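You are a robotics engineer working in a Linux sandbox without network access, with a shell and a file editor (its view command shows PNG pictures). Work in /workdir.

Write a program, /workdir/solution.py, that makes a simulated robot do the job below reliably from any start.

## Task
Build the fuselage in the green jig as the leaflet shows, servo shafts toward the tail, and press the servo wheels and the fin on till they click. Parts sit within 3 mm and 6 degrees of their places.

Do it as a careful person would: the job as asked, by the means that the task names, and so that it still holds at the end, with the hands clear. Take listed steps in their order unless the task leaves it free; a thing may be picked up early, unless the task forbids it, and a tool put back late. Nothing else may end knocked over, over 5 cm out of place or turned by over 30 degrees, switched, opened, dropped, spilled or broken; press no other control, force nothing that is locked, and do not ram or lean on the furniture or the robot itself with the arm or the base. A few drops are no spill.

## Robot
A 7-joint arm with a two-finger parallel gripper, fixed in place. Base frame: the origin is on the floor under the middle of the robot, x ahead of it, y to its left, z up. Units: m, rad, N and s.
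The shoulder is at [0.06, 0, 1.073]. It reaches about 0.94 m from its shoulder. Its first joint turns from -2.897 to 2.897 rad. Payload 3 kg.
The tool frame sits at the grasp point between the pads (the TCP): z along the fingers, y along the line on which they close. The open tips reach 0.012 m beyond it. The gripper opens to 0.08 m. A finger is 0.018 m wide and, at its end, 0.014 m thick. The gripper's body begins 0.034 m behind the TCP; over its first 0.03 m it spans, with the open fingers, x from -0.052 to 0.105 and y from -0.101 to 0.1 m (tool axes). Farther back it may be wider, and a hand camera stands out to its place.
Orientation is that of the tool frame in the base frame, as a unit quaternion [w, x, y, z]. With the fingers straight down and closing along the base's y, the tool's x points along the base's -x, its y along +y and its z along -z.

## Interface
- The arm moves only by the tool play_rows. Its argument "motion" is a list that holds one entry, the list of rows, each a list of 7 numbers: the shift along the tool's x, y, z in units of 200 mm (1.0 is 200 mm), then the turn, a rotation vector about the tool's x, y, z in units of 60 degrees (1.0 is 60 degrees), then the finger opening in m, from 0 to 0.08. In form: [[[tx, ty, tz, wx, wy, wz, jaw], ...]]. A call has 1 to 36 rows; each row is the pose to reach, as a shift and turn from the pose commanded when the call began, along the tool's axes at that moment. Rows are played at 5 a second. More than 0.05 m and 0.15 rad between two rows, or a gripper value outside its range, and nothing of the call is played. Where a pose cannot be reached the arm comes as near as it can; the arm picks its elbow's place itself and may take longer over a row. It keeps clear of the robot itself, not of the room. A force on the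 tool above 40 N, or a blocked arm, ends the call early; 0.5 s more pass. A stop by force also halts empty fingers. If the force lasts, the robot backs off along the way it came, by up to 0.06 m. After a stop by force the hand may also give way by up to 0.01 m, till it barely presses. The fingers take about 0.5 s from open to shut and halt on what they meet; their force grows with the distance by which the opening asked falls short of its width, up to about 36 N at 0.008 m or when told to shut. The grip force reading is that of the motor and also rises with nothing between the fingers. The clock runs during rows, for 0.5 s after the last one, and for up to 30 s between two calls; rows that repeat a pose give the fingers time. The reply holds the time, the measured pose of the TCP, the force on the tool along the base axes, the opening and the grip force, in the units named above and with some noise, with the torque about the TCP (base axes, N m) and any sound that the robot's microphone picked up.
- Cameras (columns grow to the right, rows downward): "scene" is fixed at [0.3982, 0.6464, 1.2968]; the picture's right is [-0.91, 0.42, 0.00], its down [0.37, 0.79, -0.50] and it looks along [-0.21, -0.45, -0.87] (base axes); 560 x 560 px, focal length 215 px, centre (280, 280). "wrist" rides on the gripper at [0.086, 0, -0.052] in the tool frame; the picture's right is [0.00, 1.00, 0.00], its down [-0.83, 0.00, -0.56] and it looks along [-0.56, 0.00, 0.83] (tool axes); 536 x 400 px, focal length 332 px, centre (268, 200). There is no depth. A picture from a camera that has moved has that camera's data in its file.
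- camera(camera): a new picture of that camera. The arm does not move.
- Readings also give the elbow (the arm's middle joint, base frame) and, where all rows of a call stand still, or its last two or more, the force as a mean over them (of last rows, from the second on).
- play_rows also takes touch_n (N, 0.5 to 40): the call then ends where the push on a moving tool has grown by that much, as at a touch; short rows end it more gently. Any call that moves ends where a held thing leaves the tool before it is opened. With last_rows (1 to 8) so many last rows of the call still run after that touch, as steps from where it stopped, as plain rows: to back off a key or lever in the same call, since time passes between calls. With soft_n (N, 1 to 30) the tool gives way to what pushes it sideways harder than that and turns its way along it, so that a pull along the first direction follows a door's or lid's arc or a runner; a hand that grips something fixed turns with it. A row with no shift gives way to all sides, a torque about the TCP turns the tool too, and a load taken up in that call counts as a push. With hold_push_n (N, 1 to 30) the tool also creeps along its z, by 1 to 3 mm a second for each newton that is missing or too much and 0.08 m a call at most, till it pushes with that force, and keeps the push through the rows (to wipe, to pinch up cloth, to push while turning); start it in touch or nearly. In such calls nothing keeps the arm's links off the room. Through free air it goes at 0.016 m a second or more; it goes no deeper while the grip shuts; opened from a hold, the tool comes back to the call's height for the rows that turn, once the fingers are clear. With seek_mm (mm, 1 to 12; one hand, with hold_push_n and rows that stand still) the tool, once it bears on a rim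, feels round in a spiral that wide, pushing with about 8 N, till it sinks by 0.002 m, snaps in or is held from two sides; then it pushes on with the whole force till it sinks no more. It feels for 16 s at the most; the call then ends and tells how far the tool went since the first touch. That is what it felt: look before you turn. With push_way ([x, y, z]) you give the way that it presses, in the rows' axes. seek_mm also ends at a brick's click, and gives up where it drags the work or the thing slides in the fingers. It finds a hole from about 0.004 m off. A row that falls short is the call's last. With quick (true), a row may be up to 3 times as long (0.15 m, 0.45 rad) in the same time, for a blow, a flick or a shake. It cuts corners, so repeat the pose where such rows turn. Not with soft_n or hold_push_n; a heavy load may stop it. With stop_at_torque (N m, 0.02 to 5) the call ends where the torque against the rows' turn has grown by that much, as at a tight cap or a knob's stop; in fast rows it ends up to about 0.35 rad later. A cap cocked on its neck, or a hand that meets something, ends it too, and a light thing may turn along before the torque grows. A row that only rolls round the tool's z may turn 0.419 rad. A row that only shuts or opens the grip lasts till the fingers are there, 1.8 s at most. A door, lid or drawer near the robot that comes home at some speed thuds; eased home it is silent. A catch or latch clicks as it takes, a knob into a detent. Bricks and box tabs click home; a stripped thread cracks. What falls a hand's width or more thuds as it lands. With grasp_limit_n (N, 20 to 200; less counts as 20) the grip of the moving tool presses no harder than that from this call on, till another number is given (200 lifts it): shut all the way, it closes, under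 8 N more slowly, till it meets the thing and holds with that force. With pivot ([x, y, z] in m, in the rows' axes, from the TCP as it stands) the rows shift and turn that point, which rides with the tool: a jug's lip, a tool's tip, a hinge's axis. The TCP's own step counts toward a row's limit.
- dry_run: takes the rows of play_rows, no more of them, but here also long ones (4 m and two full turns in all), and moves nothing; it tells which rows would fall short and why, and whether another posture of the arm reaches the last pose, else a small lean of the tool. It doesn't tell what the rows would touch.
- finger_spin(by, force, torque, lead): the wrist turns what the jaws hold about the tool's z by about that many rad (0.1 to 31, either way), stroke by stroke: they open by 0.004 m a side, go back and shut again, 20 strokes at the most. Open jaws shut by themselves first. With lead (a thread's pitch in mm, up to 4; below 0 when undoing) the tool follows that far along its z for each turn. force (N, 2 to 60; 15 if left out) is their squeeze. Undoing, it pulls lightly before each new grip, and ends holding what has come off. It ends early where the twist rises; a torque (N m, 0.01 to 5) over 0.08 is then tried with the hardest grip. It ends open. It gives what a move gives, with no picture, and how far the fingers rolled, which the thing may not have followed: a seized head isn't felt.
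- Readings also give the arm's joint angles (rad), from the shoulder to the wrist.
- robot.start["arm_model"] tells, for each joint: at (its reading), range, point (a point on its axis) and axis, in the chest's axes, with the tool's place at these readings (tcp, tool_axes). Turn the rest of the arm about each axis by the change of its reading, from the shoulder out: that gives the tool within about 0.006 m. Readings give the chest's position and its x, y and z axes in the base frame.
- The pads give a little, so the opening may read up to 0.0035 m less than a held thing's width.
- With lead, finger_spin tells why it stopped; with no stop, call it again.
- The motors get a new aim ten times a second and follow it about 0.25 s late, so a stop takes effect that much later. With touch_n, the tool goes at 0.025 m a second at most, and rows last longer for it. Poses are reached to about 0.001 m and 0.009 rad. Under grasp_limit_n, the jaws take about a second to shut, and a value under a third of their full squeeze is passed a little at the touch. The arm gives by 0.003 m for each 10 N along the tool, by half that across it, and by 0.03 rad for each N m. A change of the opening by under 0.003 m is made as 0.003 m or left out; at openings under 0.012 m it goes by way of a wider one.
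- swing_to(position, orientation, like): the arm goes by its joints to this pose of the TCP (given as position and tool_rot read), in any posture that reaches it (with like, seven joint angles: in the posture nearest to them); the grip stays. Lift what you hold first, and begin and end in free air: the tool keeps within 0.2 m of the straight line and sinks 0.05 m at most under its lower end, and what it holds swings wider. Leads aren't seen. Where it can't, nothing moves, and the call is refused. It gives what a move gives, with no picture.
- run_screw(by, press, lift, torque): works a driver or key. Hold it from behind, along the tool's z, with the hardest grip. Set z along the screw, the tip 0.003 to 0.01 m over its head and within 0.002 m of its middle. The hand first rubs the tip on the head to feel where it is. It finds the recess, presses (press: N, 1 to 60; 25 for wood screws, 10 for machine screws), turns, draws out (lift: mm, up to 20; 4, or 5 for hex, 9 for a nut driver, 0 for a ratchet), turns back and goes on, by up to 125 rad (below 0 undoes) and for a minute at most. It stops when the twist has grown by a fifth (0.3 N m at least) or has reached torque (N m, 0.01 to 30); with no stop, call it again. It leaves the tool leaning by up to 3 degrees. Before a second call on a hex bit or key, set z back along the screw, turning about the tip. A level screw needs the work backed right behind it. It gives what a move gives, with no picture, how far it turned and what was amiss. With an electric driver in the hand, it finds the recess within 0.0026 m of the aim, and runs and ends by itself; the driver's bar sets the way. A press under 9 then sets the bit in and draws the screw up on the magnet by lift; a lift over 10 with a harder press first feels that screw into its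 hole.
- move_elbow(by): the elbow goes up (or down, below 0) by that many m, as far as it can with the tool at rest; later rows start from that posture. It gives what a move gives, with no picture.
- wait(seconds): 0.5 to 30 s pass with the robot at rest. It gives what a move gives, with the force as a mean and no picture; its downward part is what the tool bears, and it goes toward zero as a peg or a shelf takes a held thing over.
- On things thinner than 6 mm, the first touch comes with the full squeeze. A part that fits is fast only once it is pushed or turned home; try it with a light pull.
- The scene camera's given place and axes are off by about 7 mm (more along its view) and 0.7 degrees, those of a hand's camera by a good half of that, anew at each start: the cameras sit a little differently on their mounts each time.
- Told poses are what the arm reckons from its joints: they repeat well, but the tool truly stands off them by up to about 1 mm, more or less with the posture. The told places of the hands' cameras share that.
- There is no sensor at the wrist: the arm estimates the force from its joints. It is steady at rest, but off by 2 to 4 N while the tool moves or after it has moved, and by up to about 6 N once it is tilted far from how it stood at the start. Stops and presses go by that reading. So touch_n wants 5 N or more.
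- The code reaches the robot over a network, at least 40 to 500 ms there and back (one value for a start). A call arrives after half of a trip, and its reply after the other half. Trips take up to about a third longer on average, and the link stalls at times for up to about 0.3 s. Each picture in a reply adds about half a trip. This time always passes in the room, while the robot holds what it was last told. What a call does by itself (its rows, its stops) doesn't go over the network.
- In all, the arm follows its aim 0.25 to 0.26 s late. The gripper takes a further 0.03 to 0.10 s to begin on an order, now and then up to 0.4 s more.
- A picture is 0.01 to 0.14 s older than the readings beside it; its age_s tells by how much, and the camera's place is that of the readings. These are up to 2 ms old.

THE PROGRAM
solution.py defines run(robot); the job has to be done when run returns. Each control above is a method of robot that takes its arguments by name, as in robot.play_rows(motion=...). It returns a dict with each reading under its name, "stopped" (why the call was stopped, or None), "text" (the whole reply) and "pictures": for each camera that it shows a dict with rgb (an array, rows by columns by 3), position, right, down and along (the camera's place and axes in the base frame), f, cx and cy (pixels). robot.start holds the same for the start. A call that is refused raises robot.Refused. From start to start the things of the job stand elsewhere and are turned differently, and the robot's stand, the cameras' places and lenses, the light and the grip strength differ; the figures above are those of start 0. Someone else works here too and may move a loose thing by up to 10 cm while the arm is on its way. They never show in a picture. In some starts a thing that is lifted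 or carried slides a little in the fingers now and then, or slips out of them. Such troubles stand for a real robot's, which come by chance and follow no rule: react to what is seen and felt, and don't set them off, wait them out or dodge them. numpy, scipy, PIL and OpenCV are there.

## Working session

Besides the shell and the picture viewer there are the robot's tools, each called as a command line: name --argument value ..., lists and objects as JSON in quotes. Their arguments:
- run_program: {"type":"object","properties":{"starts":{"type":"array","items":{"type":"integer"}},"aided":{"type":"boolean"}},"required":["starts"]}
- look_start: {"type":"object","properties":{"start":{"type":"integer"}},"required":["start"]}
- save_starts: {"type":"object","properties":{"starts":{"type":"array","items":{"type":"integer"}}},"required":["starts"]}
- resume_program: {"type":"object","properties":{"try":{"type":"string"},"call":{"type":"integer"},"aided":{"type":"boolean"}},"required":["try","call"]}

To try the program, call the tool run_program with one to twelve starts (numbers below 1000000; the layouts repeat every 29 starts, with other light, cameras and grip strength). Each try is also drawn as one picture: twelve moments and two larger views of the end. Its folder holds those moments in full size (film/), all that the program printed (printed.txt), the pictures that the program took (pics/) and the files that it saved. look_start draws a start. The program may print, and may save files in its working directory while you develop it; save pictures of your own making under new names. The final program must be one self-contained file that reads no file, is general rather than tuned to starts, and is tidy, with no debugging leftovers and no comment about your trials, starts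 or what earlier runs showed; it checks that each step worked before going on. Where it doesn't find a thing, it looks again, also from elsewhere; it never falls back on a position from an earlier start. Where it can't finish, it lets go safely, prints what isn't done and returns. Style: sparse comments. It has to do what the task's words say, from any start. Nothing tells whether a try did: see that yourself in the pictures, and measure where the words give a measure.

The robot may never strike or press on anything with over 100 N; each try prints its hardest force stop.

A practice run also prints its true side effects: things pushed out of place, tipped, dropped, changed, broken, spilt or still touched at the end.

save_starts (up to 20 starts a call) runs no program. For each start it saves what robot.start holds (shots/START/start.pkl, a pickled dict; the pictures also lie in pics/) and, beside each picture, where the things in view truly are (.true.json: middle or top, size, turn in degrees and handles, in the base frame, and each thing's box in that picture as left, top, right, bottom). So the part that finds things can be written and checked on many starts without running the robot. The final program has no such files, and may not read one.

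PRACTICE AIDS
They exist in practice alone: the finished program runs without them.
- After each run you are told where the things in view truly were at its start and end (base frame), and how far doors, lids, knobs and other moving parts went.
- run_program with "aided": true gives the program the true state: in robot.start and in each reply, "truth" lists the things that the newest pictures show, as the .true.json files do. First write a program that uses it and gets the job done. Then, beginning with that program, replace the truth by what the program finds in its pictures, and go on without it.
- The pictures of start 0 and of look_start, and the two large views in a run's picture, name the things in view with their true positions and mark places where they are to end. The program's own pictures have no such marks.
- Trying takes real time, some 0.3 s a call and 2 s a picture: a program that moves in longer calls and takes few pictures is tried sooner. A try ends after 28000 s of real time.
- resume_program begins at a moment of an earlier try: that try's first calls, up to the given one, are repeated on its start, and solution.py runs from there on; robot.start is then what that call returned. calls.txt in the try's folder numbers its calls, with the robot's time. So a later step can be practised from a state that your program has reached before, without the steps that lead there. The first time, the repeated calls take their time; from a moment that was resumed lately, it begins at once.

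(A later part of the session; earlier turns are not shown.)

```bash
cd /workdir && ls && wc -l src/*
```

```text
__pycache__
ba.py
build.py
dev.py
ed.py
fin.py
final_032.py
hist.py
lay
lg.sh
lib0.py
meas.py
mont.py
pfit.py
pics
runs
shots
show.py
sim.py
sm.py
solution.py
src
src_015
src_020
src_028
src_029
src_031
src_032
start0
tmp
top.py
tr.py
   246 src/a_geometry.py
   121 src/b_models.py
   154 src/c_edges.py
   364 src/c_search.py
   100 src/d_jig.py
   230 src/e_arm.py
   198 src/f_parts.py
   342 src/g_bench.py
   339 src/h_plan.py
   532 src/i_build.py
    88 src/z_dev.py
  2714 total
```

```bash
cd /workdir && cat src/i_build.py
```

```text
# ---------------------------------------------------------------- building

SQUARING = ((252, 68), (39, 63))
BODY = (*FORMERS, 'side', 'servo plate', 'servo', 'servo wheel')
NEEDS_SQUARE = ('boom', 'servo plate', 'dowel', 'hatch')


def in_hand(part, tool, grasped, clues, others):
    """Where a held part is, and whether it has slid since it was grasped. A dowel pivots easily between the pads."""
    shape, pivots = part.shape, part.axis == 1

    def sighting(T, sink=0.25, pitch=0.4):
        prior = tool_prior(inv(tool) @ T, (0.3, 0.6, sink), (0.5, 3 if pivots else pitch, 0.5))
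        return Sighting(shape, T, clues, others, prior, (4, 2.5, 2.5) if pivots else (6, 4, 2.5))

    def slides(pitches):
        poses = np.array([shift(*-drop * upward(tool)) @ tool @ turn(EY, pitch) @ grasped
                          for drop in np.arange(-6, 30) for pitch in pitches])
        return poses[np.argsort(-Scorer(shape, clues, 0.7, 1500)(poses))[:4]]

    firm = sighting(tool @ grasped)
    slid = max((sighting(T, 1) for T in slides([0])), key=lambda s: s.quality)
    log('  firm', firm.edges, firm.colours, 'slid', slid.edges, slid.colours, apart(firm.pose, slid.pose)[0])  # dev
    if slid.edges > firm.edges + 0.1 and slid.colours > firm.colours - 0.1:
        firm = slid
    if firm.edges < 0.35:
        slid = max((sighting(T, 1, 2) for T in slides(range(-45, 46, 3))), key=lambda s: s.quality)
        log('  pivot', slid.edges, slid.colours, apart(firm.pose, slid.pose))  # dev
        if slid.edges > firm.edges + 0.2 and slid.colours > max(firm.colours - 0.1, 0):
            firm = slid
    return firm.pose, max(apart(tool @ grasped, firm.pose)) > 2


class Fitting:
    """The last few centimetres of the held part's way home."""

    def __init__(self, bench, way):
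        self.bench, self.arm, self.part, self.way = bench, bench.arm, bench.held, way
        self.level, self.pitch = self.part.axis == 1, 0
        tree, self.bases = cKDTree(self.part.cloud(self.part.goal)), {}
        for base in bench.parts:
            if base.placed and base.name in self.part.rests_on:
                points = base.shape.cloud[tree.query(base.cloud(base.goal))[0] < 3]
                if len(points):
                    self.bases[base] = points.mean(0)

    def offsets(self):
        """How far the parts that hold this one are off their goals, where they hold it."""
        offsets = [apply(b.pose, p) - apply(b.goal, p) for b, p in self.bases.items()] or [np.zeros(3)]
        return np.array(offsets) * (1, 1, not self.level)

    def short_of(self, distance):
        # A dowel that comes in low jams in its hole, so it is aimed a little high.
        place = shift(*self.offsets().mean(0) + 0.5 * EZ * self.level - distance * self.way)
        return place @ self.part.goal @ inv(self.bench.hold) @ turn(EY, self.pitch)

    def missing(self):
        return self.way @ (self.short_of(0) - self.bench.tool)[:3, 3]

    def line_up(self):
        bench, travel = self.bench, self.part.travel
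        for looks in range(5):
            if bench.sight(self.bases):
                bench.glide(shift(z=15) @ self.short_of(travel + 9))
            elif not bench.glide(self.short_of(travel + (2 if looks else 9))):
                bench.rise(15)
            elif looks:
                log('lined up', difference(self.short_of(travel + 2), bench.tool))  # dev
                return
        raise Trouble(f'the {self.part.name} cannot be lined up')

    def push(self, distance, force=9, pace=1.2):
        path = [self.short_of(d) for d in (self.missing() - 0.8, distance)]
        if self.arm.follow([self.bench.told(T) for T in path], pace, touch_n=force) and self.missing() > distance + 0.8:
            self.bench.glide(shift(*self.way * (distance - self.missing())) @ self.bench.tool, 20)
        self.bench.mind_grip()
        log('pushed', self.missing(), self.arm.force, difference(self.short_of(0), self.bench.tool))  # dev

    def bear_down(self, force, **options):
        way = list(map(float, self.way @ self.bench.tool[:3, :3]))
        aim = self.arm.aim if options else self.bench.told(self.short_of(self.missing()))
        self.arm.play([aim] * 5, hold_push_n=force, push_way=way, **options)
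        self.bench.mind_grip()
        log('bore', force, options, self.missing(), self.arm.force, difference(self.short_of(0), self.bench.tool))  # dev

    def lower(self):
        short = 2.3 if self.part.clicks else 1.5
        self.push(-2.7)
        if self.missing() > short:
            self.bench.sight()
        if self.missing() > short:
            self.bear_down(10 if self.part.clicks else 12, seek_mm=3)
            self.bear_down(3)
        travel = self.part.travel
        return self.missing() <= (min(travel - 1, 6) if self.part.clicks else np.clip(travel - 5, short, 5))

    def press(self):
        """Pushes harder and harder till the part clicks, then eases off."""
        snaps, forces = self.arm.snaps, []
        down = self.lower()
        for force in (15, 20, 25, 30, 30) if down else ():
            if self.arm.snaps == snaps:
                self.bear_down(force)
                forces.append(force)
        for force in [*forces[-3::-2], 4]:
            self.bear_down(force)
        self.part.clicked = self.arm.snaps > snaps
        return down or self.part.clicked

    def enter(self, before, after):
        """Goes a little way into a hole and looks whether that has pushed the sides along."""
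        for change in (0, -0.9, 1.7, -2.5):
            self.pitch += change
            self.push(before, pace=3)
            self.bench.sight(self.bases)
            earlier = self.offsets()
            self.push(after)
            stuck = self.missing() > after + 2
            self.bench.sight(self.bases, 2.5)
            log('entered', stuck, self.offsets() - earlier)  # dev
            if not stuck and ((self.offsets() - earlier) @ self.way).max() < 3:
                return True
            self.withdraw(before + 4)
            self.bench.sight(self.bases, 2.5)
        self.pitch = 0
        return False

    def thread(self):
        if not (self.enter(85, 68) and self.enter(23, 10)):
            return False
        self.push(self.offsets().mean(0) @ self.way)
        return self.missing() < 3

    def withdraw(self, distance):
        ease = 0.6 * EZ * self.level
        path = [shift(*ease - self.way * back) @ self.bench.tool for back in (1, distance - self.missing())]
        self.arm.follow([self.bench.told(T) for T in path], 2, touch_n=20)
        self.bench.mind_grip()


class Handler(Bench):
    """Takes hold of parts, and puts them in or down."""

    def feel_down(self, goal, beyond, way=-EZ):
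        """The slow end of a move that may end on something. Tells whether it did."""
        return not self.glide(shift(*beyond * way) @ goal, 7 if beyond else 10, 2)

    def grasp(self, part, hold, views):
        self.arm.set_jaw(hold.opening)
        grasp, width = part.pose @ hold.twin @ hold.grip.tool, hold.grip.width
        self.failures.append(grasp)
        self.travel(shift(*30 * upward(grasp)) @ grasp)
        view, others = self.look(), self.bodies(part)
        now = Sighting(part.shape, part.pose, self.clues([view], part), others, stiffness(0.7, 1))
        log('pre-grasp', now.edges, now.colours, difference(part.pose, now.pose))  # dev
        if now.quality < 0.35 and not np.allclose(part.doubted, grasp[:3, 3], atol=6):
            note('moved', self, [view], part)  # dev
            part.doubted = self.failures.pop()[:3, 3]
            raise Trouble(f'the {part.name} has moved')
        part.pose = Fit(part.shape, part.pose, [*views, view], others, part.prior + stiffness(2, 2), (4, 2.5)).pose
        note('pre-grasp', self, [view], part)  # dev
        grasp = part.pose @ hold.twin @ hold.grip.tool
        up = upward(grasp)
        room = self.room(part)
        low = max(room.gap([grasp], finger_points(jaw), 0)[0] for jaw in (width, hold.opening)) < 2
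        if not self.glide(shift(*18 * up) @ grasp):
            raise Trouble(f'the hand met something by the {part.name}')
        touched = self.feel_down(grasp, 5 * low, -up)
        high = up @ (self.tool - grasp)[:3, 3]
        log('down', low, touched, self.tool[2, 3], self.arm.force, difference(self.tool, grasp))  # dev
        if high > 2.5:
            raise Trouble(f'the fingers met something by the {part.name}')
        if touched or low:
            self.glide(shift(*max(0.9, -high - 1.2) * up) @ self.tool, 20)
        x, _, z, _, pitch, _ = difference(self.tool, grasp)
        self.arm.set_jaw(0)
        self.arm.rest()
        log('gripped', self.arm.width, width, self.arm.force, difference(self.tool, grasp))  # dev
        fouled = hold.rough and room.gap([self.tool], finger_points(self.arm.width - 1), 0)[0] < -2
        least, most = (0.7, width + 6) if hold.rough else (max(width - 4, 0.7), width + 1.5)
        if fouled or not least < self.arm.width < most:
            self.arm.set_jaw(hold.opening)
            raise Trouble(f'the grip on the {part.name} failed')
        self.failures.pop()
        self.held, self.least_width = part, 0.5 if hold.rough else max(self.arm.width - 3, 0.5)
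        self.hold = self.grasped = pose((x, 0, z), rotation(pitch * EY)) @ inv(hold.grip.tool)
        self.taken = Plan(hold, self.tool @ self.hold, hold.opening, 0, part.pose)

    def sight(self, bases=(), play=0.5):
        """Measures the held part in the hand, and those that it is to rest on. Tells whether it slid."""
        part, view = self.held, self.look()
        tool = self.tool
        part.pose, slid = in_hand(part, tool, self.grasped, self.clues([view]), self.bodies())
        log('in hand', slid, adjoint(self.hold) @ difference(tool @ self.grasped, part.pose))  # dev
        self.hold = inv(tool) @ part.pose
        if slid:
            self.grasped = self.hold
        for base in bases:
            others = self.bodies(base) + [(part.shape, part.pose)]
            fit = Fit(base.shape, base.pose, [view], others, stiffness((0.5, play, 0.2), (0.6 * play, 0.3, 0.3)), (8 * play, 2.5))
            base.pose = fit.pose
            log('base', base.name, fit.score, difference(base.goal, base.pose))  # dev
        note('sight', self, [view], part)  # dev
        return slid

    def seat(self, plan):
        part = self.held
        fitting = Fitting(self, part.way(plan.hold.grip))
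        insert = fitting.press if part.clicks else fitting.thread if part.axis == 1 else fitting.lower
        self.failures.append(fitting.short_of(0))
        self.travel(shift(z=13) @ fitting.short_of(part.travel + 9))
        for _ in range(3):
            fitting.line_up()
            if insert():
                self.failures.pop()
                self.centre()
                return self.release(plan.opening)
            fitting.withdraw(part.travel + 12)
        raise Trouble(f'the {part.name} does not go in')

    def centre(self):
        """Takes up the play that the held part, and all that it sits in, has in the jig."""
        for _ in range(2):
            middle = self.held.shape.middle
            off = (apply(self.held.goal, middle) - apply(self.tool @ self.hold, middle)) * (1, 1, 0)
            log('centre', off)  # dev
            if np.linalg.norm(off) < 1 or not self.glide(shift(*off) @ self.tool, 8, 1):
                return

    def release(self, opening):
        self.held.pose, self.held = self.tool @ self.hold, None
        self.arm.set_jaw(opening)
        if self.tool[2, 2] > -0.9:
            self.glide(self.tool @ shift(z=-BACK_OUT))
        self.rise(30)

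    def set_down(self, plan):
        part = self.held
        self.failures.append(plan.target @ inv(self.hold))
        self.travel(shift(z=25) @ plan.target @ inv(self.hold))
        self.failures.pop()
        self.sight()
        self.glide(shift(z=15) @ plan.target @ inv(self.hold))
        self.feel_down(plan.target @ inv(self.hold), 5)
        log('set down', difference(plan.target, self.tool @ self.hold))  # dev
        self.release(plan.opening)
        part.pose = plan.rest

    def let_go(self):
        """Frees the hand after a step that went wrong. What it holds is parked, or put back where it was."""
        for attempt in range(3):
            try:
                if self.held:
                    self.set_down(attempt < 2 and Planner(self, self.held).parking([self.taken.hold]) or self.taken)
                if attempt:
                    self.glide(shift(*20 * turn(EZ, 180 * attempt)[:3, 1] - 2 * EZ) @ self.tool, 7, 3)
                return self.rise(30 * (self.tool[2, 3] < 110))
            except Exception as trouble:
                log('TROUBLE again', trouble)  # dev
                print('Setback:', trouble)
        if self.held:
            self.arm.follow([self.told(shift(z=-self.tool[2, 3]) @ self.tool)], 3, touch_n=7)
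            self.held.pose, self.held = self.tool @ self.hold, None
            self.arm.set_jaw(self.arm.width + 14)
            self.arm.follow([self.told(shift(z=40) @ self.tool)], touch_n=20)

    def upright_tool(self, position, yaws):
        """The easiest pose with the fingers down at a place."""
        tools = np.array([shift(*position) @ turn(EZ, yaw) @ DOWN for yaw in yaws])
        return tools[(self.effort(tools) + 9 * (self.room().gap(tools, PALM.cloud, 4) < 2)).argmin()]

    def thumb(self, part):
        """Presses a part that has not clicked yet with the shut fingertips."""
        cloud = part.cloud()
        top = cloud[cloud[:, 2] > cloud[:, 2].max() - 1].mean(0)
        tool = self.upright_tool(top + TIP * EZ, range(0, 360, 45))
        self.arm.set_jaw(0)
        self.travel(shift(z=8) @ tool)
        self.feel_down(tool, 4)
        snaps = self.arm.snaps
        for force in (15, 20, 25, 30, 30):
            if self.arm.snaps == snaps:
                self.arm.play([self.told(shift(z=self.tool[2, 3] - tool[2, 3]) @ tool)] * 5, hold_push_n=force)
        self.arm.follow([self.told(shift(z=40) @ self.tool)], 8)
        part.clicked = self.arm.snaps > snaps

    def square(self):
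        """Shuts the jaws to the fuselage's width at both ends, which stands its sides up and centres it."""
        for x, z in SQUARING:
            tool = self.upright_tool((x, 0, z), (0, 180))
            self.arm.set_jaw(80)
            self.travel(shift(z=35) @ tool)
            self.look()
            for y in (0, 2.5, -2.5):
                self.glide(shift(0, y, 20) @ tool)
                if self.glide(shift(y=y) @ tool, 7, 2):
                    for left, jaw in enumerate((76, 72.5, 69, 65.5), -3):
                        self.arm.set_jaw(jaw)
                        if y:
                            self.glide(shift(y=-y * left / 3) @ tool, 10, 1)
                    log('squared', x, y, self.arm.width, self.arm.force)  # dev
                    break
            self.arm.set_jaw(80)
            self.rise(35)
        for part in self.parts:
            if part.placed and part.name in BODY:
                x, _, z = apply(part.pose, part.shape.middle) - apply(part.goal, part.shape.middle)
                part.pose = shift(x, 0, z) @ part.goal

    def even_dowels(self):
        """Pushes the dowels to the middle from either side, each with the edge of one finger."""
        self.square()
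        self.arm.set_jaw(42)
        for sign in (-1, 1):
            tool = self.upright_tool((135, sign * 59.4, 76), (90, -90))
            self.travel(shift(0, sign * 22, 30) @ tool)
            self.look()
            if self.glide(shift(y=sign * 22) @ tool, 7):
                self.glide(tool, 7, 2)
                log('evened', difference(tool, self.tool), self.arm.force)  # dev
            self.glide(shift(y=sign * 6) @ self.tool, 20)
            self.rise(35)
        for part in self.parts:
            if part.axis == 1 and part.seated():
                part.pose = part.goal


class Builder(Handler):
    """Takes the parts one by one and puts them in their places."""

    def remeasure(self, part, views):
        """Finds a part near its place, trying the ways in which it has play. Tells whether it is seen."""
        clues, others = best_views(self.clues(views, part), part.shape, part.pose), self.bodies(part)
        guesses, prior = [part.pose] + [shift(y=y) @ part.goal for y in (-2.5, 0, 2.5)], stiffness(1.5, 2)
        if part.name == 'side':
            guesses += [T @ turn(EX, -4 * np.sign(part.goal[1, 3])) for T in guesses[1:]]
        if part.axis == 1:
            guesses, prior = [shift(0, y, -0.5) @ part.goal for y in range(-15, 16, 3)], stiffness((0.5, 1.5, 0.2), 0.5)
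        seen = max((Sighting(part.shape, T, clues, others, prior) for T in guesses), key=lambda s: s.quality)
        part.pose = part.tidy(seen.pose)
        log('check', part.name, seen.edges, seen.colours, difference(part.goal, part.pose))  # dev
        return seen.found

    def check(self, part):
        """Tells whether the part is seen in its place."""
        views = [self.look()]
        self.aim_camera(part.marks(part.goal), 160 + 0.35 * part.size, 0, 0 if part.axis == 1 else 40, part)
        views.append(self.look())
        found = self.remeasure(part, views)
        note('check', self, views, part)  # dev
        return found and part.within(2.2, 4.5)

    def nudge(self, part, views):
        """Shifts a part that sits a little off, without lifting it."""
        hold = min(Planner(self, part).holds(part.grips), key=lambda h: h.cost, default=None)
        if hold is None:
            raise Trouble(f'the {part.name} cannot be gripped')
        self.grasp(part, hold, views)
        self.centre()
        self.release(hold.opening)

    def carry(self, part, plan, views):
        """Takes the part to the plan's target, which is its place or one on the way there."""
        home = np.allclose(plan.target, part.goal)
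        wedged = Planner(self, part).wedged()
        log('plan' if home else 'aside', part.name, plan.target, plan.hold.grip.tool, plan.hold.grip.width, plan.hold.opening, plan.opening, plan.hold.rough, plan.hold.way, plan.hold.cost, plan.cost)  # dev
        self.grasp(part, plan.hold, views)
        if part.threaded():
            self.unthread()
        elif plan.hold.way is not None:
            self.draw_out(plan.hold.way, wedged)
        self.rise(25)
        if home:
            self.seat(plan)
            if part.axis == 1:
                self.even_dowels()
            part.placed = self.check(part) and part.clicked == part.clicks
        else:
            self.set_down(plan)

    def unthread(self):
        """Draws the held dowel out of its hole, along its own axis."""
        outward = np.sign(self.tool[1, 3])
        axis = self.held.pose[:3, 1] * outward * np.sign(self.held.pose[1, 1])
        inner = (outward * self.held.cloud()[:, 1]).min()
        self.glide(shift(*axis * (52 - inner) / abs(axis[1])) @ self.tool, 20, 2)

    def draw_out(self, way, wedged):
        """Draws the held part sideways; a wedged one with a steady pull, for as long as it follows."""
        start, direction, gone = self.tool, unit(way), [0.0]
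        if self.glide(shift(*way) @ start, 12, 2):
            return
        if not wedged:
            self.release(self.taken.opening)
            raise Trouble('there is no way out for the part')
        while gone[-1] < np.linalg.norm(way) + 2 and (len(gone) < 6 or gone[-1] > gone[-5] + 0.3):
            rows = [self.told(shift(*gone[-1] * direction) @ start)] * 36
            self.arm.play(rows, hold_push_n=30, push_way=list(map(float, direction @ start[:3, :3])))
            self.mind_grip()
            gone.append(direction @ (self.tool - start)[:3, 3])
            log('loose', gone[-1], self.arm.force, self.arm.width, difference(start, self.tool))  # dev

    def move_aside(self, part):
        views = self.inspect(part)
        plan = Planner(self, part).staging()
        return self.carry(part, plan, views) if plan else self.make_room(part, views)

    def make_room(self, part, views):
        """Where none of a part's own grips fits: pinches it anyhow, or moves a loose thing that is in the way."""
        planner, tree = Planner(self, part), cKDTree(part.cloud()[:, :2])
        pinch = planner.parking(planner.pinches())
        distances = {other: tree.query(other.cloud()[::9, :2])[0].min() for other in self.known(part) if not other.placed}
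        for other in sorted(distances, key=distances.get)[:0 if pinch and pinch.hold.cost < 5 else 4]:
            planner = Planner(self, part, other)
            if distances[other] < 110 and (planner.direct() or planner.staging() or not pinch and planner.pinches(2)):
                if Planner(self, other).staging():
                    return self.move_aside(other)
        if not pinch:
            raise Trouble(f'the {part.name} cannot be gripped')
        self.carry(part, pinch, views)

    def in_the_way(self, part):
        """The loose parts that lie on this one, or where an earlier part has to go."""
        below, blockers = Room([part.cloud()]), []
        for other in self.known(part):
            points = other.cloud()[::3]
            under = below.height(points, 1)
            covers = (under > 0).sum() > 3 and np.median((points[:, 2] - under)[under > 0]) > 0
            sites = [p.cloud(p.goal) for p in self.parts[:self.parts.index(other)] if not p.placed]
            high = [(site, points[points[:, 2] > site[:, 2].min() - 4]) for site in sites]
            if not other.placed and (covers or any(
                    (cKDTree(site[:, :2]).query(mine[:, :2])[0] < 6).any() for site, mine in high)):
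                blockers.append(other)
        return blockers

    def shut_in(self, part):
        """The loose parts that the hand gets at now, but not once this one is in its place."""
        site, later = cKDTree(part.cloud(part.goal)[:, :2]), self.parts.index(part) + 1
        near = [p for p in self.known(part) if not p.placed and site.query(p.cloud()[::9, :2])[0].min() < 90]
        planners = [Planner(self, p, built=later) for p in near]
        return [p.part for p in planners if (p.covered() or not p.all_holds()) and Planner(self, p.part).staging()]

    def advance(self, part):
        """One step toward having the part in its place."""
        blockers = part.pose is not None and self.in_the_way(part) or self.shut_in(part)
        if blockers:
            return self.move_aside(max(blockers, key=lambda p: p.cloud()[:, 2].min()))
        views = self.inspect(part)
        if part.seated():
            if part.clicks and not part.clicked:
                self.thumb(part)
            elif part.axis == 1:
                self.even_dowels()
                part.placed = self.check(part)
            elif part.within(2.2, 5):
                part.placed = True
            else:
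                self.nudge(part, views)
            return
        planner = Planner(self, part)
        plan = planner.direct()
        misfit = part.error()[0] < 25 and part.name in NEEDS_SQUARE
        if plan is None or plan.cost > 7 or misfit:
            detour = planner.staging()
            plan = detour if detour and (plan is None or misfit or detour.cost < plan.cost - 1) else plan
        if plan is None:
            return self.make_room(part, views)
        if part.name in NEEDS_SQUARE and np.allclose(plan.target, part.goal) and not misfit:
            self.square()
        self.carry(part, plan, views)

    def attempt(self, step, *arguments):
        """Runs a step, and frees the hand if it goes wrong. Tells whether it worked."""
        try:
            step(*arguments)
            return True
        except Exception as trouble:
            log('TROUBLE', trouble, '' if isinstance(trouble, Trouble) else traceback.format_exc())  # dev
            print('Setback:', trouble)
            self.setbacks += 1
            self.let_go()
            return False

    def place(self, part):
        self.setbacks = 0
        for _ in range(16):
            if part.placed or self.setbacks > 6:
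                break
            checkpoint(self, part)  # dev
            self.attempt(self.advance, part)
        return part.placed

    def review(self):
        """Looks over the whole fuselage and returns the parts that are out of place."""
        views = self.views(REVIEW)
        for part in self.parts:
            self.remeasure(part, views)
        note('review', self, views, part)  # dev
        return [part for part in self.parts if not part.within(2.2, 4.5)]

    def build(self):
        """Builds the fuselage, and returns the parts that are not in their places."""
        if not all(self.place(part) for part in self.parts):
            return [part for part in self.parts if not part.placed]
        checkpoint(self, self.parts[-1])  # dev
        for _ in range(3):
            astray = self.review()
            log('astray', [p.name for p in astray])  # dev
            if not astray:
                return []
            if any(part.name in BODY for part in astray):
                self.attempt(self.square)
            for part in astray:
                if part.name in ('dowel', 'hatch', 'fin', 'tailplane'):
                    part.placed = False
                    self.place(part)
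        return [part for part in self.review() if not part.within(3, 6)]


def run(robot):
    builder = restore(robot) or Builder(robot)  # dev
    if dev_build(builder): return  # dev
    try:
        builder.take_stock(builder.find_jig())
        missing = builder.build()
    except Exception as trouble:
        print('Stopped:', trouble)
        missing = [part for part in builder.parts if not part.placed]
        builder.let_go()
    print('Not done: ' + ', '.join(part.name for part in missing) if missing else 'The fuselage is built.')
```

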